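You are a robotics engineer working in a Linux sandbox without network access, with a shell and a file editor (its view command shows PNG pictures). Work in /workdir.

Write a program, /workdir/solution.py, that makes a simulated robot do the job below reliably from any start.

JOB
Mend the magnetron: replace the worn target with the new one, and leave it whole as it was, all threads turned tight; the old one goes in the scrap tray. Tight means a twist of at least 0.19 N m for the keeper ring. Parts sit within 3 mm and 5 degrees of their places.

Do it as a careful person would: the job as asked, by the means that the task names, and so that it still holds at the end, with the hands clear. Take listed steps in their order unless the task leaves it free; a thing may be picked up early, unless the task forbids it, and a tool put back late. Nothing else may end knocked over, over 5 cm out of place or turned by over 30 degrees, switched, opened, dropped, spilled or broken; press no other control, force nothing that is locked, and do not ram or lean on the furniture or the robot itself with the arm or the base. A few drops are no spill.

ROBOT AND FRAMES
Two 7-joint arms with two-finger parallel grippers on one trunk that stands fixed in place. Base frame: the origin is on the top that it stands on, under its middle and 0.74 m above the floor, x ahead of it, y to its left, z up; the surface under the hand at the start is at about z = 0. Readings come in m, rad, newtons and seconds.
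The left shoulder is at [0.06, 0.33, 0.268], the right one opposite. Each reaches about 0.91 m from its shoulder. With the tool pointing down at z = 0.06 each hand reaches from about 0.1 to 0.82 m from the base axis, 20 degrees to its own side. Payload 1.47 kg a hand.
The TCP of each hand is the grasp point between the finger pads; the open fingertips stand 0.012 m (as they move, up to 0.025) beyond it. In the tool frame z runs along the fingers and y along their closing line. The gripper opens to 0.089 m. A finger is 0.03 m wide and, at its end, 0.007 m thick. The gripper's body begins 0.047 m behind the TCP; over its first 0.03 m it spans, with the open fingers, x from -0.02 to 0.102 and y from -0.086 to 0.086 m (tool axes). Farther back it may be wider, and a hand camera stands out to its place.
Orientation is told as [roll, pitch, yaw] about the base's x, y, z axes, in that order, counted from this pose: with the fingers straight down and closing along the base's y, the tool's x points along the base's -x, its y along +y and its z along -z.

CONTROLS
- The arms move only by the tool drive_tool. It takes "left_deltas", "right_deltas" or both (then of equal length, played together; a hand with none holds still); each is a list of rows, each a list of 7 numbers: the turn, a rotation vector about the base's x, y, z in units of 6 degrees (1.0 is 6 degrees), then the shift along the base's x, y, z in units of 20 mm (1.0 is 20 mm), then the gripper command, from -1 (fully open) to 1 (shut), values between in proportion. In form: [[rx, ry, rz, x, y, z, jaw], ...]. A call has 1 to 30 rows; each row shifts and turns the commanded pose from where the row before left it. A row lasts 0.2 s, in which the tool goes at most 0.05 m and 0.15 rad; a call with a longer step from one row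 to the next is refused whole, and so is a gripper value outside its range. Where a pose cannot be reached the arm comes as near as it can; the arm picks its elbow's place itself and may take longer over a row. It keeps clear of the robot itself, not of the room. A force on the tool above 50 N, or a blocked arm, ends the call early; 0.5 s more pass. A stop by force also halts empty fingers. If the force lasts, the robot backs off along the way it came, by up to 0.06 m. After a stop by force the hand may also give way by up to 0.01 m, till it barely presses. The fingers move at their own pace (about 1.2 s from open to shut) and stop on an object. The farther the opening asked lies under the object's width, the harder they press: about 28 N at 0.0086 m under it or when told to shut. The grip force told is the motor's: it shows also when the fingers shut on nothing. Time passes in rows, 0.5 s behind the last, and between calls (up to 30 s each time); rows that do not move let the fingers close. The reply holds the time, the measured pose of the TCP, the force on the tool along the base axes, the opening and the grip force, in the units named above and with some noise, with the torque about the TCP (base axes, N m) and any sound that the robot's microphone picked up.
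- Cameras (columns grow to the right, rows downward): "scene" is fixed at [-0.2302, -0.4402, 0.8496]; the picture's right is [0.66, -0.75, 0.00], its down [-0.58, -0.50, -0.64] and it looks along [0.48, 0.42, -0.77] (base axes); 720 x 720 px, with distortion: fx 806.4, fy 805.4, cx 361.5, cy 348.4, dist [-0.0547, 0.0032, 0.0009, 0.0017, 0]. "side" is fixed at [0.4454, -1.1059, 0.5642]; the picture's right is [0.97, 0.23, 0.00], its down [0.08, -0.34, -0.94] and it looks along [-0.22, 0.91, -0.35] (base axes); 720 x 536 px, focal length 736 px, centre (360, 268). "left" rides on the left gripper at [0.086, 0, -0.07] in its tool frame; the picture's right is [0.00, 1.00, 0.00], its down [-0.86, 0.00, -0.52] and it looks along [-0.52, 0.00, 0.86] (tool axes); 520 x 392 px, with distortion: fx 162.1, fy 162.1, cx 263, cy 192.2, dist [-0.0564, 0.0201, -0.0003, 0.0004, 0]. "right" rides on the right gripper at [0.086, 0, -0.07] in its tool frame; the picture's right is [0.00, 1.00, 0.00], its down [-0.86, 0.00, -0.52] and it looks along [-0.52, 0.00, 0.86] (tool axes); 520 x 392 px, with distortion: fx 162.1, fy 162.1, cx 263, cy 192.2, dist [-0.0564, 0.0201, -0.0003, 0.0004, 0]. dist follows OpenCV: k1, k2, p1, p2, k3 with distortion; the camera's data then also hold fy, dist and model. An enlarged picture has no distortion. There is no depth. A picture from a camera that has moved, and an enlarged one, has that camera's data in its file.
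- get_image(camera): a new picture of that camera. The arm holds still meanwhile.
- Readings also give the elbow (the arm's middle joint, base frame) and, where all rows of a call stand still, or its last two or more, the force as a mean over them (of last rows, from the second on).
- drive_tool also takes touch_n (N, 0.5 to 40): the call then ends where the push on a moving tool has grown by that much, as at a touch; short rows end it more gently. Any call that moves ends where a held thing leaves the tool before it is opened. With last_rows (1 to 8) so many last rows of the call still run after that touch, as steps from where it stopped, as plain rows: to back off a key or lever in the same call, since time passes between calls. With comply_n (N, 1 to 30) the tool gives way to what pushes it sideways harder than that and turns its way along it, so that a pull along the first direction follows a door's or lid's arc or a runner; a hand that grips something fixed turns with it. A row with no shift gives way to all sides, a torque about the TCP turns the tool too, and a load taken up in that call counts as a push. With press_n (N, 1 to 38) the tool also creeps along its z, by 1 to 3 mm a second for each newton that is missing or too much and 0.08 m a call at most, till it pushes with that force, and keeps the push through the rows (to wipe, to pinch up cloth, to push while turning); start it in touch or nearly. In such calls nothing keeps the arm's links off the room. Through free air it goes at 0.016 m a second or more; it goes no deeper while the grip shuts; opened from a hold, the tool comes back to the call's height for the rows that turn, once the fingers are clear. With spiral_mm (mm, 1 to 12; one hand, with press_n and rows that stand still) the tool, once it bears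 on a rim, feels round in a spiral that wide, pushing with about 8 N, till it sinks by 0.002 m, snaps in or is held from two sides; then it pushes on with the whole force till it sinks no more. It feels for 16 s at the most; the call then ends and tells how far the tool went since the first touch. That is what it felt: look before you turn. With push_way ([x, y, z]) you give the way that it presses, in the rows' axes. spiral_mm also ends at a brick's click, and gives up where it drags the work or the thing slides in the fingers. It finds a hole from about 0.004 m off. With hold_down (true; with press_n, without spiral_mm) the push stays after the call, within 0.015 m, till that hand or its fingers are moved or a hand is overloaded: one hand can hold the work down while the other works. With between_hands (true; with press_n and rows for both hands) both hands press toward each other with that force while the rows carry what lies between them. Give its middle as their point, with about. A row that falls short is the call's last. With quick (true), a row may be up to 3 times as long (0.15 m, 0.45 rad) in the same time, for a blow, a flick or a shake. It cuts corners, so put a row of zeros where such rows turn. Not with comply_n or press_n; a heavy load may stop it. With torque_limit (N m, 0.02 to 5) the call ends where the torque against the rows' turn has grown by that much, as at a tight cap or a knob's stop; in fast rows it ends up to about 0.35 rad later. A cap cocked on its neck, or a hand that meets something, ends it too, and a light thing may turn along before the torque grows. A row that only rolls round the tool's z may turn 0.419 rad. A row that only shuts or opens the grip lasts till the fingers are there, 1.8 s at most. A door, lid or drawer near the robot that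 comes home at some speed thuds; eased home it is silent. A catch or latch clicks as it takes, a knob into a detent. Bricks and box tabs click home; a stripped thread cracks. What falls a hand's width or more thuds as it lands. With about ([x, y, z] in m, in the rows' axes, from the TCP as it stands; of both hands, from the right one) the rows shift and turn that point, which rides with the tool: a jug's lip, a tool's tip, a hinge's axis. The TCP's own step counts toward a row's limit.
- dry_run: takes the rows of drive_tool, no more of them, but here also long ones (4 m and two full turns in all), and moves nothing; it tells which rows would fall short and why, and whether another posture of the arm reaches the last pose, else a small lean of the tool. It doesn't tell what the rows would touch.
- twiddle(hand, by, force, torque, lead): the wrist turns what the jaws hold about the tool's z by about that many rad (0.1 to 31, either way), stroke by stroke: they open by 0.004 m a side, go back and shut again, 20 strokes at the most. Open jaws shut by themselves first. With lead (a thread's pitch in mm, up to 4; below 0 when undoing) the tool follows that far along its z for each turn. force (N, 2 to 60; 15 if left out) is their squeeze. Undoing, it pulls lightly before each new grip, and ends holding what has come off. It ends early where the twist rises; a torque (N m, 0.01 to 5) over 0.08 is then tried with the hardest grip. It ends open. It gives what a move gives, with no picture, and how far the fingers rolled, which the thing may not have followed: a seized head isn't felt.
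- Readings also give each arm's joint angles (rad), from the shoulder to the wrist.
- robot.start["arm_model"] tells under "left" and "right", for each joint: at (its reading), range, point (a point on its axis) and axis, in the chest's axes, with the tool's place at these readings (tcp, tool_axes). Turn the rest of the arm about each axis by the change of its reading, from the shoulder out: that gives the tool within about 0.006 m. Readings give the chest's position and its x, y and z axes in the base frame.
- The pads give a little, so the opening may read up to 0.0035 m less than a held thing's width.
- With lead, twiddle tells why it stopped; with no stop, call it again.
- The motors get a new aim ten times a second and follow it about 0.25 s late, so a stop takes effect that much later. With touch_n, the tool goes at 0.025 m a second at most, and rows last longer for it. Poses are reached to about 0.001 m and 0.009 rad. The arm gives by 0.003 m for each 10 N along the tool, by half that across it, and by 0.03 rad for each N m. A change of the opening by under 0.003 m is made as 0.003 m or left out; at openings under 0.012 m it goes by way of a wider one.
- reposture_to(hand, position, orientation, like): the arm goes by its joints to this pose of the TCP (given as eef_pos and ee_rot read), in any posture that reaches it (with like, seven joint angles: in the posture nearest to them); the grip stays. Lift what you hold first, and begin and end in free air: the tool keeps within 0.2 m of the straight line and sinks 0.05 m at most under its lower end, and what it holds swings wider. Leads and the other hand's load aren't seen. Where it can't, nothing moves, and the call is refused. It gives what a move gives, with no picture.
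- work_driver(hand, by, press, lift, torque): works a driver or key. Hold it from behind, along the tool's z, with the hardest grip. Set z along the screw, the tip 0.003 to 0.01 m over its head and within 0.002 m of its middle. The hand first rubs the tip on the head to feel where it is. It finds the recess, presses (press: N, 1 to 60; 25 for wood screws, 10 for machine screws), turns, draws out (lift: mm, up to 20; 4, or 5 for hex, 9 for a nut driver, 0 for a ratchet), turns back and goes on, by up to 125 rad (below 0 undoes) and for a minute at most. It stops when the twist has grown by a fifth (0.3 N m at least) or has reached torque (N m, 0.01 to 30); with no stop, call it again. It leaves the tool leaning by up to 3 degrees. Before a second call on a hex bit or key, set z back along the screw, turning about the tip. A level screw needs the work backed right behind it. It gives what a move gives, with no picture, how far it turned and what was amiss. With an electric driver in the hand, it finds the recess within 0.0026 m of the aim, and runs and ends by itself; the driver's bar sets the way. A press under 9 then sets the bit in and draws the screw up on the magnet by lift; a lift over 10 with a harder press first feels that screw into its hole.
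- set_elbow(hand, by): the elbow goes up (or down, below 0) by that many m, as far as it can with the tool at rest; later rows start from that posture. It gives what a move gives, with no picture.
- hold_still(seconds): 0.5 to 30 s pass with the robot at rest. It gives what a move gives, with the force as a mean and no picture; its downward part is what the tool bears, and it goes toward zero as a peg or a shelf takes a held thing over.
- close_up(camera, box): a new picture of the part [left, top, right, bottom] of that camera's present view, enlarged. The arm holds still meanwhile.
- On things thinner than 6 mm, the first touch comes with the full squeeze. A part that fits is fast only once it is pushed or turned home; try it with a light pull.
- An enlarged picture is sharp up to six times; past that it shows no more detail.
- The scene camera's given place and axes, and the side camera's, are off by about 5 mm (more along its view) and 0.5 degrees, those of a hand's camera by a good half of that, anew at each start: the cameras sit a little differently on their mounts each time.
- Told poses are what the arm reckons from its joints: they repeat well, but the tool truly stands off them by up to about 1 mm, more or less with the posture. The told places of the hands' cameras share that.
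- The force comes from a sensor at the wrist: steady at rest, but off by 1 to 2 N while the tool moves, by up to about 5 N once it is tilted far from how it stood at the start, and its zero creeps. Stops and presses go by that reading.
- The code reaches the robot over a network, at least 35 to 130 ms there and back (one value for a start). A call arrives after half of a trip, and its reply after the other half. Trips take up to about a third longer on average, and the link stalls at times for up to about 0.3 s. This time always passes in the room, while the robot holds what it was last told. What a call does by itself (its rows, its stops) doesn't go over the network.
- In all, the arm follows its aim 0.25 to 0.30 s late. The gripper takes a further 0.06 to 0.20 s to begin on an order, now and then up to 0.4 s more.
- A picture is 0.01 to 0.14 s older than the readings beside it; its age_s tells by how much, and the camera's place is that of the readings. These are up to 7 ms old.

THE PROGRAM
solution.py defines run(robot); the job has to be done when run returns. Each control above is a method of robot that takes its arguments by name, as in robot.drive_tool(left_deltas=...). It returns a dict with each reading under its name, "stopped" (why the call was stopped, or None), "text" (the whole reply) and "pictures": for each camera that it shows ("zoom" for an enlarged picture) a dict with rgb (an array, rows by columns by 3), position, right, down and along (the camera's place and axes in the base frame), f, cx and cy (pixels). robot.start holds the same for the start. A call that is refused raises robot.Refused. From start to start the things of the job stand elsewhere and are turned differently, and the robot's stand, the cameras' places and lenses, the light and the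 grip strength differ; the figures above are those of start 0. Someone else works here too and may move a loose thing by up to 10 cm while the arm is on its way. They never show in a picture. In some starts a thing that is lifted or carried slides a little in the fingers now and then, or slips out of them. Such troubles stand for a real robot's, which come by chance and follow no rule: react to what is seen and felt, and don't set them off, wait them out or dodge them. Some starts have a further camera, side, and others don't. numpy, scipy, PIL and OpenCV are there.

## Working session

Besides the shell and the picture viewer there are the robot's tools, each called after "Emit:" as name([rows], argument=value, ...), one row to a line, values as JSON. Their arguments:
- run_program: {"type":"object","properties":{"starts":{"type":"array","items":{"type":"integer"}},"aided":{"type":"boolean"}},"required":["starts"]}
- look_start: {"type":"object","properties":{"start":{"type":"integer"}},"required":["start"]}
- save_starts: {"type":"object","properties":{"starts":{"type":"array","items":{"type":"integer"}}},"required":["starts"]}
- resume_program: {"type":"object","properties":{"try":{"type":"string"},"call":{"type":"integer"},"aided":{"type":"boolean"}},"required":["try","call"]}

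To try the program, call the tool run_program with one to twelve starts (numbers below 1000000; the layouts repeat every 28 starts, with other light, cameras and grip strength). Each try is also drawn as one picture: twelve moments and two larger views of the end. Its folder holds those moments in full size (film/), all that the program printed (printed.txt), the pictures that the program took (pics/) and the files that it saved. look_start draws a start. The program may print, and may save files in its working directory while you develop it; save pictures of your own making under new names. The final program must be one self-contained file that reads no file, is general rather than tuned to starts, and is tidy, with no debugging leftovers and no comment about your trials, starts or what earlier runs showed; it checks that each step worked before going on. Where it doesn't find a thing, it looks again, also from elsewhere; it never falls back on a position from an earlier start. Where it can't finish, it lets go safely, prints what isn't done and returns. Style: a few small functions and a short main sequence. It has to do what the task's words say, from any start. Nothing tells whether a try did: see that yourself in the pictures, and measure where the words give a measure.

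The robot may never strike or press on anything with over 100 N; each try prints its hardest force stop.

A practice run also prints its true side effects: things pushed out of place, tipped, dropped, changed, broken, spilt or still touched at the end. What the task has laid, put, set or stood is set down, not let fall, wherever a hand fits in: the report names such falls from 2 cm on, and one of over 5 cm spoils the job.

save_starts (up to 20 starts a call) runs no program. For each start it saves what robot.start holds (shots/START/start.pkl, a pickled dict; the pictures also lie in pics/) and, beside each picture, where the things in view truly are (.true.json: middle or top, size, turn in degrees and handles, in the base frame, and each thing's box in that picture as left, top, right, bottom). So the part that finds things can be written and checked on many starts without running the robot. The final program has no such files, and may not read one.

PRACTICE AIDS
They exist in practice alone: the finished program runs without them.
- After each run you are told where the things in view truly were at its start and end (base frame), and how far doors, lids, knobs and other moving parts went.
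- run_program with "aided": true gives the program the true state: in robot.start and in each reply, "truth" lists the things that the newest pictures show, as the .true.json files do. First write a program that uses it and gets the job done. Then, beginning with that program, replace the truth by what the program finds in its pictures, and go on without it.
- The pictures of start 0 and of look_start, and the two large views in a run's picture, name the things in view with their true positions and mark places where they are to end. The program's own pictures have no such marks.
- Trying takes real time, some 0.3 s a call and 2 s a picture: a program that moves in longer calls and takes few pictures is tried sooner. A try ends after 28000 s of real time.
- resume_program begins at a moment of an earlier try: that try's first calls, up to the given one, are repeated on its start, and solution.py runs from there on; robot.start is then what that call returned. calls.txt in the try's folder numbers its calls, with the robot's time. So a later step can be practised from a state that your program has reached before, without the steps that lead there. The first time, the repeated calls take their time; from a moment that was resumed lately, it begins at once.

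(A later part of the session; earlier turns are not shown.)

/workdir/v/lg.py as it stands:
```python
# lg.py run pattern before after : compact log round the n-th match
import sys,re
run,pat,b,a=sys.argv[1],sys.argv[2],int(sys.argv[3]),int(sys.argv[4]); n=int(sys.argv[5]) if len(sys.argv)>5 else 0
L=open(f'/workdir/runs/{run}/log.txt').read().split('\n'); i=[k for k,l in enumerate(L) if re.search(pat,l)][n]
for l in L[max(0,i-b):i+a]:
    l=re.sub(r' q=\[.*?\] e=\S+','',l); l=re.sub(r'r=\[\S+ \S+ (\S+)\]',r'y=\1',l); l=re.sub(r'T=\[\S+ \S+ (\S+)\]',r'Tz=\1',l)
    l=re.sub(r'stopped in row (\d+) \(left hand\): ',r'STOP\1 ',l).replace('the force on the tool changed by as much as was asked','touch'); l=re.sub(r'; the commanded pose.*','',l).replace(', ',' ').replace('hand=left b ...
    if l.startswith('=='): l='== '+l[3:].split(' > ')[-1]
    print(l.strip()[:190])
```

Emit:
run_program(starts=[112,118,127,129,130,135,142,144,147,156,159,161], aided=true)

```text
start 112: the program ran to its end; ended at 734 s after 508 calls; force stops 0; side effects: none; picture: runs/027_start112/film.png
truly, at the start (base frame, m): new target middle [0.067, -0.162, 0.029], turned -67.0 degrees; chimney middle [0.21, -0.02, 0.087], turned -90.0 degrees; ground shield middle [0.21, -0.02, 0.057], turned -90.0 degrees; shutter middle [0.21, -0.045, 0.116], turned -90.0 degrees; head scrap top [0.215, 0.18, 0.004], turned -90.0 degrees; leaflet middle [0.502, -0.114, 0.133], turned -93.0 degrees; scrap tray middle [0.215, 0.18, 0.013], turned -90.0 degrees; target stand middle [0.067, -0.162, 0.013], turned -67.0 degrees
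truly, at the end (base frame, m): new target middle [0.21, -0.02, 0.063], turned -68.0 degrees; chimney middle [0.21, -0.021, 0.087], turned -89.0 degrees; ground shield middle [0.21, -0.02, 0.057], turned -89.0 degrees; shutter middle [0.21, -0.045, 0.116], turned -90.0 degrees; worn target middle [0.217, 0.182, 0.007], turned -90.0 degrees; head scrap top [0.215, 0.18, 0.004], turned -90.0 degrees; target stand middle [0.067, -0.162, 0.013], turned -67.0 degrees; scrap tray middle [0.215, 0.18, 0.013], turned -90.0 degrees; leaflet middle [0.502, -0.114, 0.133], turned -93.0 degrees
The magnetron is mended.

start 118: the program ran to its end; ended at 739 s after 497 calls; force stops 0; side effects: none; picture: runs/027_start118/film.png
truly, at the start (base frame, m): new target middle [0.157, 0.172, 0.029], turned -115.0 degrees; chimney middle [0.26, 0.23, 0.087], turned -90.0 degrees; ground shield middle [0.26, 0.23, 0.057], turned -90.0 degrees; shutter middle [0.26, 0.205, 0.116], turned -90.0 degrees; head scrap top [0.265, 0.43, 0.004], turned -90.0 degrees; leaflet middle [0.497, 0.24, 0.133], turned -100.0 degrees; scrap tray middle [0.265, 0.43, 0.013], turned -90.0 degrees; glove box middle [0.565, 0.65, 0.035], turned -86.0 degrees; wash bottle middle [0.567, -0.336, 0.115], turned 60.0 degrees
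truly, at the end (base frame, m): new target middle [0.26, 0.23, 0.063], turned -116.0 degrees; chimney middle [0.261, 0.23, 0.087], turned -91.0 degrees; ground shield middle [0.26, 0.23, 0.057], turned -91.0 degrees; shutter middle [0.259, 0.204, 0.116], turned -89.0 degrees; worn target middle [0.265, 0.43, 0.007], turned -90.0 degrees; head scrap top [0.265, 0.43, 0.004], turned -90.0 degrees; target stand middle [0.157, 0.172, 0.013], turned -115.0 degrees; leaflet middle [0.497, 0.24, 0.133], turned -100.0 degrees; scrap tray middle [0.265, 0.43, 0.013], turned -90.0 degrees
The magnetron is mended.

start 127: the program ran to its end; ended at 753 s after 503 calls; force stops 0; side effects: none; picture: runs/027_start127/film.png
truly, at the start (base frame, m): new target middle [0.334, 0.09, 0.029], turned -89.0 degrees; chimney middle [0.26, 0.23, 0.087], turned -90.0 degrees; ground shield middle [0.26, 0.23, 0.057], turned -90.0 degrees; shutter middle [0.26, 0.205, 0.116], turned -90.0 degrees; head scrap top [0.265, 0.43, 0.004], turned -90.0 degrees; scrap tray middle [0.265, 0.43, 0.013], turned -90.0 degrees; leaflet middle [0.505, 0.058, 0.133], turned -87.0 degrees; target stand middle [0.334, 0.09, 0.013], turned -89.0 degrees; glove box middle [0.565, 0.65, 0.035], turned -86.0 degrees
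truly, at the end (base frame, m): new target middle [0.26, 0.23, 0.063], turned -89.0 degrees; chimney middle [0.26, 0.23, 0.087], turned -90.0 degrees; ground shield middle [0.26, 0.23, 0.057], turned -90.0 degrees; shutter middle [0.26, 0.205, 0.116], turned -90.0 degrees; worn target middle [0.265, 0.428, 0.007], turned -90.0 degrees; head scrap top [0.265, 0.43, 0.004], turned -90.0 degrees; target stand middle [0.334, 0.09, 0.013], turned -89.0 degrees; leaflet middle [0.505, 0.058, 0.133], turned -87.0 degrees; scrap tray middle [0.265, 0.43, 0.013], turned -90.0 degrees
The magnetron is mended.

start 129: the program ran to its end; ended at 725 s after 493 calls; force stops 0; side effects: none; picture: runs/027_start129/film.png
truly, at the start (base frame, m): new target middle [0.167, -0.014, 0.029], turned -99.0 degrees; chimney middle [0.26, 0.13, 0.087], turned -90.0 degrees; ground shield middle [0.26, 0.13, 0.057], turned -90.0 degrees; shutter middle [0.26, 0.105, 0.116], turned -90.0 degrees; head scrap top [0.265, 0.33, 0.004], turned -90.0 degrees; leaflet middle [0.511, -0.037, 0.133], turned -88.0 degrees; scrap tray middle [0.265, 0.33, 0.013], turned -90.0 degrees; target stand middle [0.167, -0.014, 0.013], turned -99.0 degrees; glove box middle [0.565, 0.55, 0.035], turned -86.0 degrees
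truly, at the end (base frame, m): new target middle [0.26, 0.13, 0.063], turned -97.0 degrees; chimney middle [0.261, 0.13, 0.087], turned -90.0 degrees; ground shield middle [0.26, 0.13, 0.057], turned -89.0 degrees; shutter middle [0.261, 0.104, 0.116], turned -91.0 degrees; worn target middle [0.267, 0.329, 0.007], turned -91.0 degrees; head scrap top [0.265, 0.33, 0.004], turned -90.0 degrees; target stand middle [0.167, -0.014, 0.013], turned -99.0 degrees; leaflet middle [0.511, -0.037, 0.133], turned -88.0 degrees; scrap tray middle [0.265, 0.33, 0.013], turned -90.0 degrees
The magnetron is mended.

start 130: the program ran to its end; ended at 931 s after 574 calls; force stops 0; side effects: none; picture: runs/027_start130/film.png
truly, at the start (base frame, m): new target middle [0.312, -0.235, 0.029], turned -73.0 degrees; chimney middle [0.21, -0.12, 0.087], turned -90.0 degrees; ground shield middle [0.21, -0.12, 0.057], turned -90.0 degrees; shutter middle [0.21, -0.145, 0.116], turned -90.0 degrees; head scrap top [0.215, 0.08, 0.004], turned -90.0 degrees; leaflet middle [0.519, -0.087, 0.133], turned -86.0 degrees; target stand middle [0.312, -0.235, 0.013], turned -73.0 degrees; scrap tray middle [0.215, 0.08, 0.013], turned -90.0 degrees
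truly, at the end (base frame, m): new target middle [0.21, -0.12, 0.063], turned -73.0 degrees; chimney middle [0.21, -0.119, 0.087], turned -91.0 degrees; ground shield middle [0.21, -0.12, 0.057], turned -90.0 degrees; shutter middle [0.21, -0.145, 0.116], turned -90.0 degrees; worn target middle [0.217, 0.077, 0.007], turned -90.0 degrees; head scrap top [0.215, 0.08, 0.004], turned -90.0 degrees; target stand middle [0.312, -0.235, 0.013], turned -73.0 degrees; scrap tray middle [0.215, 0.08, 0.013], turned -90.0 degrees; leaflet middle [0.519, -0.087, 0.133], turned -86.0 degrees
shutter: the fingers did not get round it
shutter: the fingers did not get round it
The magnetron is mended.

start 135: the program ran to its end; ended at 230 s after 163 calls; force stops 0; side effects: none; picture: runs/027_start135/film.png
truly, at the start (base frame, m): new target middle [0.333, -0.213, 0.029], turned -128.0 degrees; chimney middle [0.21, -0.02, 0.087], turned -90.0 degrees; ground shield middle [0.21, -0.02, 0.057], turned -90.0 degrees; shutter middle [0.21, -0.045, 0.116], turned -90.0 degrees; head scrap top [0.215, 0.18, 0.004], turned -90.0 degrees; leaflet middle [0.529, -0.16, 0.133], turned -89.0 degrees; target stand middle [0.333, -0.213, 0.013], turned -128.0 degrees; scrap tray middle [0.215, 0.18, 0.013], turned -90.0 degrees; glove box middle [0.515, 0.4, 0.035], turned -86.0 degrees
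truly, at the end (base frame, m): new target middle [0.333, -0.213, 0.029], turned -128.0 degrees; chimney middle [0.21, -0.02, 0.087], turned -90.0 degrees; ground shield middle [0.21, -0.02, 0.057], turned -90.0 degrees; shutter middle [0.21, -0.045, 0.116], turned -90.0 degrees; head scrap top [0.215, 0.18, 0.004], turned -90.0 degrees; scrap tray middle [0.215, 0.18, 0.013], turned -90.0 degrees; target stand middle [0.333, -0.213, 0.013], turned -128.0 degrees; leaflet middle [0.529, -0.16, 0.133], turned -89.0 degrees
shutter: the fingers did not get round it
shutter: the fingers did not get round it
shutter: the fingers did not get round it
shutter: the fingers did not get round it
shutter: the fingers did not get round it
shutter: the fingers did not get round it
shutter: the fingers did not get round it
shutter: the fingers did not get round it
shutter: the fingers did not get round it
shutter: the fingers did not get round it
shutter: the fingers did not get round it
shutter: the fingers did not get round it
Stopped: the shutter went wrong too often. Not done: take off the shutter; take off the chimney; take off the ground shield; unscrew the keeper ring; scrap the worn target; fit the new target; screw on the keeper ring; press on the ground shield; fit the chimney; press on the shutter

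start 142: the program ran to its end; ended at 843 s after 564 calls; force stops 0; side effects: none; picture: runs/027_start142/film.png
truly, at the start (base frame, m): new target middle [0.07, -0.175, 0.029], turned -68.0 degrees; chimney middle [0.21, -0.02, 0.087], turned -90.0 degrees; ground shield middle [0.21, -0.02, 0.057], turned -90.0 degrees; shutter middle [0.21, -0.045, 0.116], turned -90.0 degrees; head scrap top [0.215, 0.18, 0.004], turned -90.0 degrees; leaflet middle [0.505, -0.057, 0.133], turned -103.0 degrees; scrap tray middle [0.215, 0.18, 0.013], turned -90.0 degrees; wash bottle middle [0.517, -0.586, 0.115], turned 60.0 degrees; target stand middle [0.07, -0.175, 0.013], turned -68.0 degrees
truly, at the end (base frame, m): new target middle [0.21, -0.02, 0.063], turned -67.0 degrees; chimney middle [0.21, -0.02, 0.087], turned 63.0 degrees; ground shield middle [0.21, -0.02, 0.057], turned -89.0 degrees; shutter middle [0.211, -0.045, 0.116], turned -91.0 degrees; worn target middle [0.217, 0.181, 0.007], turned -90.0 degrees; head scrap top [0.215, 0.18, 0.004], turned -90.0 degrees; target stand middle [0.065, -0.174, 0.013], turned -70.0 degrees; scrap tray middle [0.215, 0.18, 0.013], turned -90.0 degrees; leaflet middle [0.505, -0.057, 0.133], turned -103.0 degrees
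shutter: it slipped out of the fingers
chimney: it slipped out of the fingers
The magnetron is mended.

start 144: the program ran to its end; ended at 711 s after 475 calls; force stops 0; side effects: none; picture: runs/027_start144/film.png
truly, at the start (base frame, m): new target middle [0.309, -0.196, 0.029], turned -99.0 degrees; chimney middle [0.21, -0.12, 0.087], turned -90.0 degrees; ground shield middle [0.21, -0.12, 0.057], turned -90.0 degrees; shutter middle [0.21, -0.145, 0.116], turned -90.0 degrees; head scrap top [0.215, 0.08, 0.004], turned -90.0 degrees; leaflet middle [0.505, -0.276, 0.133], turned -88.0 degrees; target stand middle [0.309, -0.196, 0.013], turned -99.0 degrees; wash bottle middle [0.517, -0.686, 0.115], turned 60.0 degrees
truly, at the end (base frame, m): new target middle [0.21, -0.12, 0.063], turned -97.0 degrees; chimney middle [0.21, -0.12, 0.087], turned -90.0 degrees; ground shield middle [0.21, -0.12, 0.057], turned -89.0 degrees; shutter middle [0.21, -0.145, 0.116], turned -90.0 degrees; worn target middle [0.217, 0.079, 0.007], turned -90.0 degrees; head scrap top [0.215, 0.08, 0.004], turned -90.0 degrees; target stand middle [0.309, -0.196, 0.013], turned -99.0 degrees; scrap tray middle [0.215, 0.08, 0.013], turned -90.0 degrees; leaflet middle [0.505, -0.276, 0.133], turned -88.0 degrees
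The magnetron is mended.

start 147: the program ran to its end; ended at 717 s after 489 calls; force stops 0; side effects: none; picture: runs/027_start147/film.png
truly, at the start (base frame, m): new target middle [0.242, -0.319, 0.029], turned -110.0 degrees; chimney middle [0.21, -0.12, 0.087], turned -90.0 degrees; ground shield middle [0.21, -0.12, 0.057], turned -90.0 degrees; shutter middle [0.21, -0.145, 0.116], turned -90.0 degrees; head scrap top [0.215, 0.08, 0.004], turned -90.0 degrees; leaflet middle [0.458, -0.358, 0.133], turned -70.0 degrees; target stand middle [0.242, -0.319, 0.013], turned -110.0 degrees; scrap tray middle [0.215, 0.08, 0.013], turned -90.0 degrees; wash bottle middle [0.517, -0.686, 0.115], turned 60.0 degrees
truly, at the end (base frame, m): new target middle [0.21, -0.12, 0.063], turned -111.0 degrees; chimney middle [0.21, -0.12, 0.087], turned -89.0 degrees; ground shield middle [0.21, -0.12, 0.057], turned -89.0 degrees; shutter middle [0.21, -0.145, 0.116], turned -90.0 degrees; worn target middle [0.217, 0.081, 0.007], turned -90.0 degrees; head scrap top [0.215, 0.08, 0.004], turned -90.0 degrees; target stand middle [0.242, -0.319, 0.013], turned -110.0 degrees; scrap tray middle [0.215, 0.08, 0.013], turned -90.0 degrees; leaflet middle [0.458, -0.358, 0.133], turned -70.0 degrees
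The magnetron is mended.

start 156: the program ran to its end; ended at 742 s after 503 calls; force stops 0; side effects: none; picture: runs/027_start156/film.png
truly, at the start (base frame, m): new target middle [0.206, -0.378, 0.029], turned -82.0 degrees; chimney middle [0.16, -0.17, 0.087], turned -90.0 degrees; ground shield middle [0.16, -0.17, 0.057], turned -90.0 degrees; shutter middle [0.16, -0.195, 0.116], turned -90.0 degrees; head scrap top [0.165, 0.03, 0.004], turned -90.0 degrees; leaflet middle [0.355, -0.364, 0.133], turned -90.0 degrees; wash bottle middle [0.467, -0.736, 0.115], turned 60.0 degrees; target stand middle [0.206, -0.378, 0.013], turned -82.0 degrees; scrap tray middle [0.165, 0.03, 0.013], turned -90.0 degrees
truly, at the end (base frame, m): new target middle [0.16, -0.17, 0.063], turned -5.0 degrees; chimney middle [0.16, -0.17, 0.087], turned -86.0 degrees; ground shield middle [0.16, -0.17, 0.057], turned -90.0 degrees; shutter middle [0.159, -0.196, 0.116], turned -89.0 degrees; worn target middle [0.166, 0.028, 0.007], turned -89.0 degrees; head scrap top [0.165, 0.03, 0.004], turned -90.0 degrees; scrap tray middle [0.165, 0.03, 0.013], turned -90.0 degrees; leaflet middle [0.355, -0.364, 0.133], turned -90.0 degrees; target stand middle [0.206, -0.378, 0.013], turned -82.0 degrees
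The magnetron is mended.

start 159: the program ran to its end; ended at 787 s after 499 calls; force stops 0; side effects: none; picture: runs/027_start159/film.png
truly, at the start (base frame, m): new target middle [0.218, 0.105, 0.029], turned -115.0 degrees; chimney middle [0.26, 0.23, 0.087], turned -90.0 degrees; ground shield middle [0.26, 0.23, 0.057], turned -90.0 degrees; shutter middle [0.26, 0.205, 0.116], turned -90.0 degrees; head scrap top [0.265, 0.43, 0.004], turned -90.0 degrees; leaflet middle [0.471, 0.242, 0.133], turned -91.0 degrees; target stand middle [0.218, 0.105, 0.013], turned -115.0 degrees; scrap tray middle [0.265, 0.43, 0.013], turned -90.0 degrees
truly, at the end (base frame, m): new target middle [0.26, 0.23, 0.063], turned -119.0 degrees; chimney middle [0.26, 0.229, 0.087], turned -90.0 degrees; ground shield middle [0.26, 0.23, 0.057], turned -90.0 degrees; shutter middle [0.26, 0.205, 0.116], turned -90.0 degrees; worn target middle [0.267, 0.428, 0.007], turned -90.0 degrees; head scrap top [0.265, 0.43, 0.004], turned -90.0 degrees; leaflet middle [0.471, 0.242, 0.133], turned -91.0 degrees; target stand middle [0.218, 0.105, 0.013], turned -115.0 degrees; scrap tray middle [0.265, 0.43, 0.013], turned -90.0 degrees
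The magnetron is mended.

start 161: the program ran to its end; ended at 732 s after 503 calls; force stops 0; side effects: none; picture: runs/027_start161/film.png
truly, at the start (base frame, m): new target middle [0.173, -0.243, 0.029], turned -114.0 degrees; chimney middle [0.21, -0.02, 0.087], turned -90.0 degrees; ground shield middle [0.21, -0.02, 0.057], turned -90.0 degrees; shutter middle [0.21, -0.045, 0.116], turned -90.0 degrees; head scrap top [0.215, 0.18, 0.004], turned -90.0 degrees; leaflet middle [0.541, -0.138, 0.133], turned -89.0 degrees; scrap tray middle [0.215, 0.18, 0.013], turned -90.0 degrees; glove box middle [0.515, 0.4, 0.035], turned -86.0 degrees; target stand middle [0.173, -0.243, 0.013], turned -114.0 degrees
truly, at the end (base frame, m): new target middle [0.21, -0.02, 0.063], turned -113.0 degrees; chimney middle [0.21, -0.021, 0.087], turned -89.0 degrees; ground shield middle [0.21, -0.02, 0.057], turned -89.0 degrees; shutter middle [0.21, -0.045, 0.116], turned -90.0 degrees; worn target middle [0.217, 0.181, 0.007], turned -90.0 degrees; head scrap top [0.215, 0.18, 0.004], turned -90.0 degrees; target stand middle [0.173, -0.243, 0.013], turned -114.0 degrees; scrap tray middle [0.215, 0.18, 0.013], turned -90.0 degrees; leaflet middle [0.541, -0.138, 0.133], turned -89.0 degrees
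The magnetron is mended.
```

```bash
cd /workdir; python v/lg.py 027_start135 '!! close_on' 14 20 | grep -v "^!!"; grep -n "^calibration\|-> calib" runs/027_start135/log.txt; grep -B3 '!! close_on' runs/027_start135/log.txt | grep -o "w=\S*" | paste -sd' '; echo; python v/lg.py 027_start130 '!! close_on' 12 1;  python v/lg.py 027_start130 '!! close_on' 12 1 1
```

```text
== empty_hand
== take_off shutter
== pick
== approach
#45 89.6 drive 16 p=[0.2095 0.0455 0.1741] y=-3.136 F=[0.1 0.2 0.2] Tz=0.0 w=0.0324 g=0.1
chose cost 0.00 strain 0.02 of 100 at [0.2089 0.0452 0.1433] yaw 3.15 lean [ 0.  0. -0.] [0. 0. 0.]
#46 pic 12
measure shutter: [209.3 46.1 101.7] tilt 0.0 turn -88.8 s=0.46 d=(0.4 0.9 0.7) | true [0.21 -0.045 0.116] z[0.101 0.131] yaw -90.0 tilt 0
== close_on
#47 90.7 drive 1 p=[0.2091 0.0462 0.1751] y=-3.119 F=[0.0 0.3 0.2] Tz=0.01 w=0.0324 g=0.0
#48 92.9 drive 8 p=[0.2094 0.0459 0.1437] y=-3.119 F=[0.2 0.3 0.2] Tz=0.01 w=0.0324 g=0.1 touch_n=4
#49 94.5 drive 2 p=[0.2094 0.0459 0.1437] y=-3.119 F=[0.1 0.4 0.2] Tz=0.0 w=0.0 g=22.9
#50 96.1 drive 2 p=[0.2094 0.0459 0.1436] y=-3.119 F=[0.1 0.2 0.2] Tz=0.0 w=0.0329 g=0.1
#51 97.8 drive 5 p=[0.2094 0.0464 0.1755] y=-3.119 F=[0.0 0.2 -0.1] Tz=0.01 w=0.0329 g=0.1
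== empty_hand
== take_off shutter
== pick
== approach
#53 99.3 drive 3 p=[0.2093 0.0464 0.1755] y=-3.119 F=[0.1 0.2 -0.1] Tz=0.0 w=0.0329 g=0.0
chose cost 0.10 strain 0.02 of 100 at [0.2093 0.0461 0.144 ] yaw 3.16 lean [0. 0. 0.] [0. 0. 0.]
#54 pic 13
measure shutter: [210.2 45.9 101.8] tilt 0.0 turn -89.5 s=0.49 d=(0.8 -0.2 0.0) | true [0.21 -0.045 0.116] z[0.101 0.131] yaw -90.0 tilt 0
== close_on
#55 100.3 drive 1 p=[0.2109 0.0458 0.1757] y=-3.129 F=[0.0 0.2 0.0] Tz=0.01 w=0.0329 g=0.1
#56 101.4 drive 2 p=[0.2095 0.0453 0.1756] y=-3.128 F=[0.1 0.2 0.1] Tz=0.01 w=0.0329 g=0.0
#57 102.4 drive 2 p=[0.2102 0.0468 0.1754] y=-3.128 F=[-0.1 0.1 0.2] Tz=0.01 w=0.0329 g=0.1
#58 103.5 drive 2 p=[0.2108 0.0456 0.1755] y=-3.128 F=[-0.1 0.3 0.2] Tz=0.0 w=0.0329 g=0.1
#59 104.5 drive 2 p=[0.2108 0.0457 0.1755] y=-3.128 F=[0.0 0.2 0.1] Tz=0.0 w=0.0329 g=0.1
#60 106.7 drive 8 p=[0.2104 0.0462 0.1439] y=-3.128 F=[-0.1 0.4 0.3] Tz=0.0 w=0.0329 g=0.0 touch_n=4
#61 108.3 drive 2 p=[0.2097 0.0455 0.1441] y=-3.128 F=[-0.1 0.3 0.2] Tz=0.0 w=0.0 g=22.4
#62 110.0 drive 2 p=[0.2097 0.0455 0.144] y=-3.128 F=[-0.1 0.3 0.2] Tz=0.0 w=0.0329 g=0.0
35:calibration [-0.8 -0.9 -9.3 -0.6  4.   2.6  0.2 -0.2 -0.   4.4] 0.66
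36:-> calibrate [209.2 -20.2 0.0] tilt 0.0 turn -179.7 s=0.66 mount [-0.8 -0.9 -9.3 -0.6  4.   2.6]
w=0.0 w=0.0329 w=0.0329 w=0.0 w=0.0329 w=0.0329 w=0.0 w=0.0329 w=0.0329 w=0.0 w=0.0329 w=0.0329 w=0.0 w=0.0329 w=0.0329 w=0.0 w=0.0329 w=0.0329 w=0.0 w=0.0329 w=0.0329 w=0.0 w=0.0329 w=0.0329 w=0.0 w=0.0329 w=0.0329 w=0.0 w=0.0329 w=0.0329 w=0.0 w=0.0329 w=0.0329 w=0.0 w=0.0329 w=0.0329

#473 730.1 set_e  p=[0.3237 -0.1506 0.0692] y=2.468 F=[0.4 -0.5 -0.2] Tz=0.01 w=0.0328 g=0.0
chose cost 0.01 strain 0.01 of 54 at [ 0.324  -0.1528  0.0421] yaw 2.45 lean [ 0. -0. -0.] [3.142 0.    0.   ]
#474 pic 60
measure shutter: [323.8 -152.4 -0.1] tilt 0.2 turn 50.4 s=0.80 d=(-0.3 0.3 0.0) | true [0.35 -0.122 0.015] z[0.0 0.03] yaw -130.0 tilt 0
== close_on
#475 731.3 drive 1 p=[0.3237 -0.1507 0.0693] y=2.468 F=[0.4 -0.4 -0.2] Tz=0.01 w=0.0328 g=0.0
#476 732.4 drive 2 p=[0.3235 -0.1527 0.0694] y=2.468 F=[0.1 -0.4 -0.1] Tz=0.02 w=0.0328 g=0.0
#477 734.7 drive 8 p=[0.3237 -0.1527 0.0379] y=2.468 F=[0.2 -0.5 -0.2] Tz=0.02 w=0.0328 g=0.1 touch_n=4
#478 736.4 drive 2 p=[0.3235 -0.1528 0.0379] y=2.468 F=[0.3 -0.6 -0.2] Tz=0.0 w=0.026 g=27.7
#479 737.9 drive 2 p=[0.3235 -0.1528 0.0379] y=2.468 F=[0.2 -0.5 -0.2] Tz=0.02 w=0.0332 g=0.0
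#480 739.6 drive 5 p=[0.3232 -0.1531 0.0689] y=2.468 F=[0.0 -0.6 -0.2] Tz=0.01 w=0.0332 g=0.1
#481 740.6 set_e  p=[0.3232 -0.153 0.0688] y=2.468 F=[0.0 -0.6 0.0] Tz=0.01 w=0.0332 g=0.1
!! close_on Mishap the fingers did not get round it
#484 743.2 set_e  p=[0.3236 -0.1508 0.069] y=2.468 F=[0.2 -0.8 -0.3] Tz=0.01 w=0.0332 g=0.1
chose cost 0.11 strain 0.01 of 54 at [ 0.3237 -0.1524  0.0421] yaw 2.45 lean [0. 0. 0.] [3.142 0.    0.   ]
#485 pic 61
measure shutter: [323.9 -152.2 -0.3] tilt 0.2 turn 50.4 s=0.79 d=(0.2 0.1 -0.1) | true [0.35 -0.122 0.015] z[0.0 0.03] yaw -130.0 tilt 0
== close_on
#486 744.3 drive 1 p=[0.3236 -0.1508 0.069] y=2.468 F=[0.1 -0.7 -0.3] Tz=0.01 w=0.0332 g=0.0
#487 745.4 drive 2 p=[0.3238 -0.1523 0.069] y=2.468 F=[0.1 -0.7 -0.4] Tz=0.02 w=0.0332 g=0.0
#488 747.7 drive 8 p=[0.324 -0.1523 0.0376] y=2.468 F=[0.0 -0.4 -0.1] Tz=0.01 w=0.0332 g=0.2 touch_n=4
#489 749.2 drive 2 p=[0.3239 -0.1522 0.0378] y=2.468 F=[0.2 0.0 0.2] Tz=0.01 w=0.026 g=27.9
#490 750.4 drive 2 p=[0.324 -0.1521 0.0377] y=2.468 F=[0.1 -0.5 -0.2] Tz=0.02 w=0.0332 g=0.1
#491 752.2 drive 5 p=[0.3238 -0.1521 0.0694] y=2.468 F=[0.2 -0.6 -0.3] Tz=0.0 w=0.0332 g=0.0
#492 753.2 set_e  p=[0.3238 -0.1521 0.0693] y=2.468 F=[0.1 -0.7 -0.4] Tz=0.01 w=0.0332 g=0.0
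!! close_on Mishap the fingers did not get round it
```

```bash
cd /workdir; wc -l s2/*; cat s2/a_head.py s2/b_shapes.py
```

```text
  102 s2/a_head.py
  109 s2/b_shapes.py
  153 s2/c_sight.py
   73 s2/d_things.py
  160 s2/e_bench.py
  238 s2/f_hand.py
  177 s2/g_find.py
  209 s2/h_handle.py
  194 s2/i_steps.py
   77 s2/z_dev.py
 1492 total
"""Replace the worn target of a magnetron.

One arm does the work and its hand camera finds the things by their edges.
Every grasp and every fit begins with a close look and ends with a check.
Lengths are in m and angles in rad, except that shapes are drawn in mm.
"""
from contextlib import suppress
from dataclasses import dataclass, field
from functools import cache, cached_property
from itertools import product

import cv2
import numpy as np
from scipy import ndimage
from scipy.optimize import least_squares
from scipy.spatial.transform import Rotation

TAU = 2 * np.pi
UP = np.array([0.0, 0.0, 1.0])


class Failure(Exception):
    """The job cannot be finished."""


class Mishap(Exception):
    """A step went wrong in a way that a new attempt can mend."""


# --------------------------------------------------------------------- geometry

def unit(v):
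    return v / np.maximum(np.linalg.norm(v, axis=-1, keepdims=True), 1e-12)


def wrap(angle):
    return (angle + np.pi) % TAU - np.pi


def heading(angle):
    return np.stack([np.cos(angle), np.sin(angle), np.zeros_like(angle)], axis=-1)


def bearing(v):
    return np.arctan2(v[..., 1], v[..., 0])


def rotation(vector):
    return Rotation.from_rotvec(vector).as_matrix()


def at_height(point, z):
    return np.array([point[0], point[1], z])


def apart(a, b):
    """Horizontal distance."""
    return np.linalg.norm(np.asarray(a)[..., :2] - np.asarray(b)[..., :2], axis=-1)


def around(count):
    return np.arange(count) * TAU / count


def steps(half, step):
    return np.arange(-half, half + step / 2, step)


def lattice(xs, ys, zs=(0.0,)):
    return np.stack(np.meshgrid(xs, ys, zs, indexing="ij"), axis=-1).reshape(-1, 3)


@dataclass
class Frame:
    """Where a rigid thing is and how it is turned."""
    position: np.ndarray
    axes: np.ndarray = field(default_factory=lambda: np.eye(3))

    def __matmul__(self, inner):
        return Frame(self.place(inner.position), self.axes @ inner.axes)

    def place(self, points):
        return self.position + points @ self.axes.T

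    def local(self, points):
        return (points - self.position) @ self.axes

    def seen_from(self, outer):
        return Frame(outer.local(self.position), outer.axes.T @ self.axes)

    def nudged(self, shift, turn=(0.0, 0.0, 0.0)):
        return Frame(self.position + shift, rotation(turn) @ self.axes)

    @property
    def tilt(self):
        return np.arccos(np.clip(self.axes[2, 2], -1, 1))

    @property
    def turn(self):
        return np.arctan2(self.axes[1, 0] - self.axes[0, 1], self.axes[0, 0] + self.axes[1, 1])


# ----------------------------------------------------------------------- shapes

class Shape:
    """A rigid body: points on its edges, the edges' directions, and a test for its inside."""

    def __init__(self, points, tangents, contains, wall=np.zeros((0, 2))):
        self.points, self.tangents, self.contains = points, tangents, contains
        self.wall = wall        # (radius, z) along a round wall whose outline shows

    def __add__(self, other):
        return Shape(np.vstack([self.points, other.points]), np.vstack([self.tangents, other.tangents]),
                     lambda p: self.contains(p) | other.contains(p))

    def moved(self, x=0.0, y=0.0, z=0.0):
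        shift = np.array([x, y, z]) / 1000
        return Shape(self.points + shift, self.tangents, lambda p: self.contains(p - shift))

    def plain(self):
        """The same body as a thing that only hides others."""
        return Shape(self.points[:0], self.tangents[:0], self.contains)

    @cached_property
    def skin(self):
        """Points all over the surface, a millimetre apart."""
        spans = [np.arange(low + 0.0005, high, 0.001) for low, high in zip(self.points.min(0), self.points.max(0))]
        points = lattice(*spans)
        solid = self.contains(points).reshape([len(span) for span in spans])
        return points[(solid & ~ndimage.binary_erosion(solid)).ravel()]

    def edges(self, frame, eye):
        """The edges that can be seen from the eye, in the body's own axes."""
        eye, (radii, heights) = frame.local(eye), self.wall.T[..., None]
        spread = np.arccos(np.minimum(radii[:, 0] / np.hypot(*eye[:2]), 1))
        sides = np.vstack([radii * heading(bearing(eye) + way * spread) + heights * UP for way in (-1, 1)])
        points, tangents = np.vstack([self.points, sides]), np.vstack([self.tangents, 0 * sides + UP])
        depths = np.cumsum(np.geomspace(0.0006, 0.004, 60))[:, None, None]
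        seen = ~self.contains(points + depths * unit(eye - points)).any(axis=0)
        return points[seen], tangents[seen]


def turned(*profile, count=48):
    """A body turned about z from a closed profile of (radius, z) corners."""
    profile = np.array(profile, dtype=float)
    low = profile[:, 1].min() - 1
    section = np.zeros((int(10 * np.ptp(profile[:, 1])) + 20, int(10 * profile[:, 0].max()) + 10), np.uint8)
    cv2.fillPoly(section, [np.int32(np.round(10 * (profile - (0, low))))], 1)
    section = cv2.erode(section, np.ones((3, 3), np.uint8)).astype(bool)

    def contains(p):
        row = np.clip(1e4 * p[..., 2] - 10 * low, 0, section.shape[0] - 1)
        column = np.minimum(1e4 * np.hypot(p[..., 0], p[..., 1]), section.shape[1] - 1)
        return section[row.astype(int), column.astype(int)]

    circles = [(r * heading(around(count)) + z * UP) / 1000 for r, z in profile if r > 0]
    wall = profile[profile[:, 0] > profile[:, 0].max() - 0.2]
    wall = np.linspace(wall[0], wall[-1], int(np.ptp(wall[:, 1]) / 1.5) + 2)[1:-1] / 1000
    return Shape(np.vstack(circles), np.tile(heading(around(count) + TAU / 4), (len(circles), 1)), contains, wall)


def disc(radius, bottom, top, count=48):
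    return turned((0, bottom), (radius, bottom), (radius, top), (0, top), count=count)


def block(xs, ys, zs, spacing=5, ends=True):
    """A box with its level edges; without ends, only with those along x."""
    low, high = np.array([xs, ys, zs], dtype=float).T
    along_x = lattice(np.arange(low[0] + spacing / 2, high[0], spacing), ys, zs)
    along_y = lattice(xs if ends else [], np.arange(low[1] + spacing / 2, high[1], spacing), zs)
    tangents = np.repeat(np.eye(3)[:2], [len(along_x), len(along_y)], axis=0)
    return Shape(np.vstack([along_x, along_y]) / 1000, tangents,
                 lambda p: np.all((1000 * p > low + 0.1) & (1000 * p < high - 0.1), axis=-1))


def tray_shape():
    """A square tray with a thin wall."""
    side = np.vstack([lattice([x], steps(42, 6), [z]) for x, z in ((59.6, 24), (58.1, 25.5), (53.5, 4), (56, 0))])
    turns = [rotation(UP * angle) for angle in around(4)]
    return Shape(np.vstack([side @ turn.T for turn in turns]) / 1000,
                 np.repeat([turn[:, 1] for turn in turns], len(side), axis=0),
                 lambda p: (np.max(abs(p[..., :2]), axis=-1) < 0.0595) & (p[..., 2] < 0.025)
                 & ((np.max(abs(p[..., :2]), axis=-1) > 0.0565) | (p[..., 2] < 0.0038)))


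BASE = block((-65.25, 65.25), (-90.5, 90.5), (0, 5.6)) + turned((0, 5), (56.4, 5), (56.5, 17), (0, 17))
BOLTS = [disc(4, 17, 22).moved(*46 * heading(angle)[:2]) for angle in around(8) + TAU / 16]
FITTINGS = sum(BOLTS, block((50, 65), (-19, 19), (5, 17)) + block((-10, 10), (-76, -56), (5, 16)))
CATHODE = turned((0, 17), (29.5, 17), (29.5, 32), (26.4, 32), (26.4, 46), (22.2, 46), (22.2, 61.6),
                 (20.2, 61.6), (20.2, 60), (0, 60))
BARE_MAGNETRON = (block((-65, 65), (-90, 90), (0, 8)) + disc(57.5, 5, 17) + FITTINGS + CATHODE
                  + disc(6.5, 5, 112).moved(y=-66))
WHOLE_MAGNETRON = (BASE + disc(28, 101.7, 103.2) + turned((0, 125), (10.45, 130.1), (0, 130.1)).moved(y=-66)
                   + (disc(29.5, 15, 75) + disc(26, 75, 99) + block((-6, 6), (-55, -28), (101, 104))
                      + (disc(11, 101, 130) + disc(6, 5, 101)).moved(y=-66)).plain())
SHUTTER = ((turned((0, 0.5), (28, 2.15), (0, 2.15)) + disc(28, 0.5, 2.15).plain()).moved(x=66.3)
           + block((12, 39), (-6, 6), (0, 2.4), spacing=2, ends=False)
           + turned((0, 20), (10.9, 28.6), (0, 30), count=32) + disc(11, 0, 29).plain())
CHIMNEY = turned((23.05, 1.1), (24, 0), (26, 0.5), (26, 23.4), (25.6, 24.2), (24, 24.2), (23.05, 23.1))
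SHIELD = turned((26.8, 1), (27.8, 0), (29.6, 0.3), (29.6, 42.4), (28.7, 43.5), (22.75, 43.5), (22.75, 49.1),
                (21.4, 50.5), (19.6, 50.3), (19.6, 40), (26.8, 40))
RING = turned((22.25, 1), (23.2, 0), (25.5, 0.3), (25.6, 13.9), (24.7, 15.15), (17.95, 15.15), (16.55, 13.5),
              (16.6, 12), (22.25, 12))
WORN_TARGET = turned((0, 0), (19.06, 0.5), (19.1, 5.95), (15.4, 6.5), (11, 2.7), (6.65, 6.5), (0, 6.5))
NEW_TARGET = turned((0, 0), (19.13, 0.35), (19.13, 5.7), (18.6, 6.35), (0, 6.35))
STAND = turned((0, 0), (30.07, 0), (30.07, 5.7), (28.1, 7.85), (12.1, 7.85), (12.1, 26), (0, 26))
STAND_HEIGHT = 0.026
TRAY = tray_shape()
TRAY_FLOOR = 0.004
```

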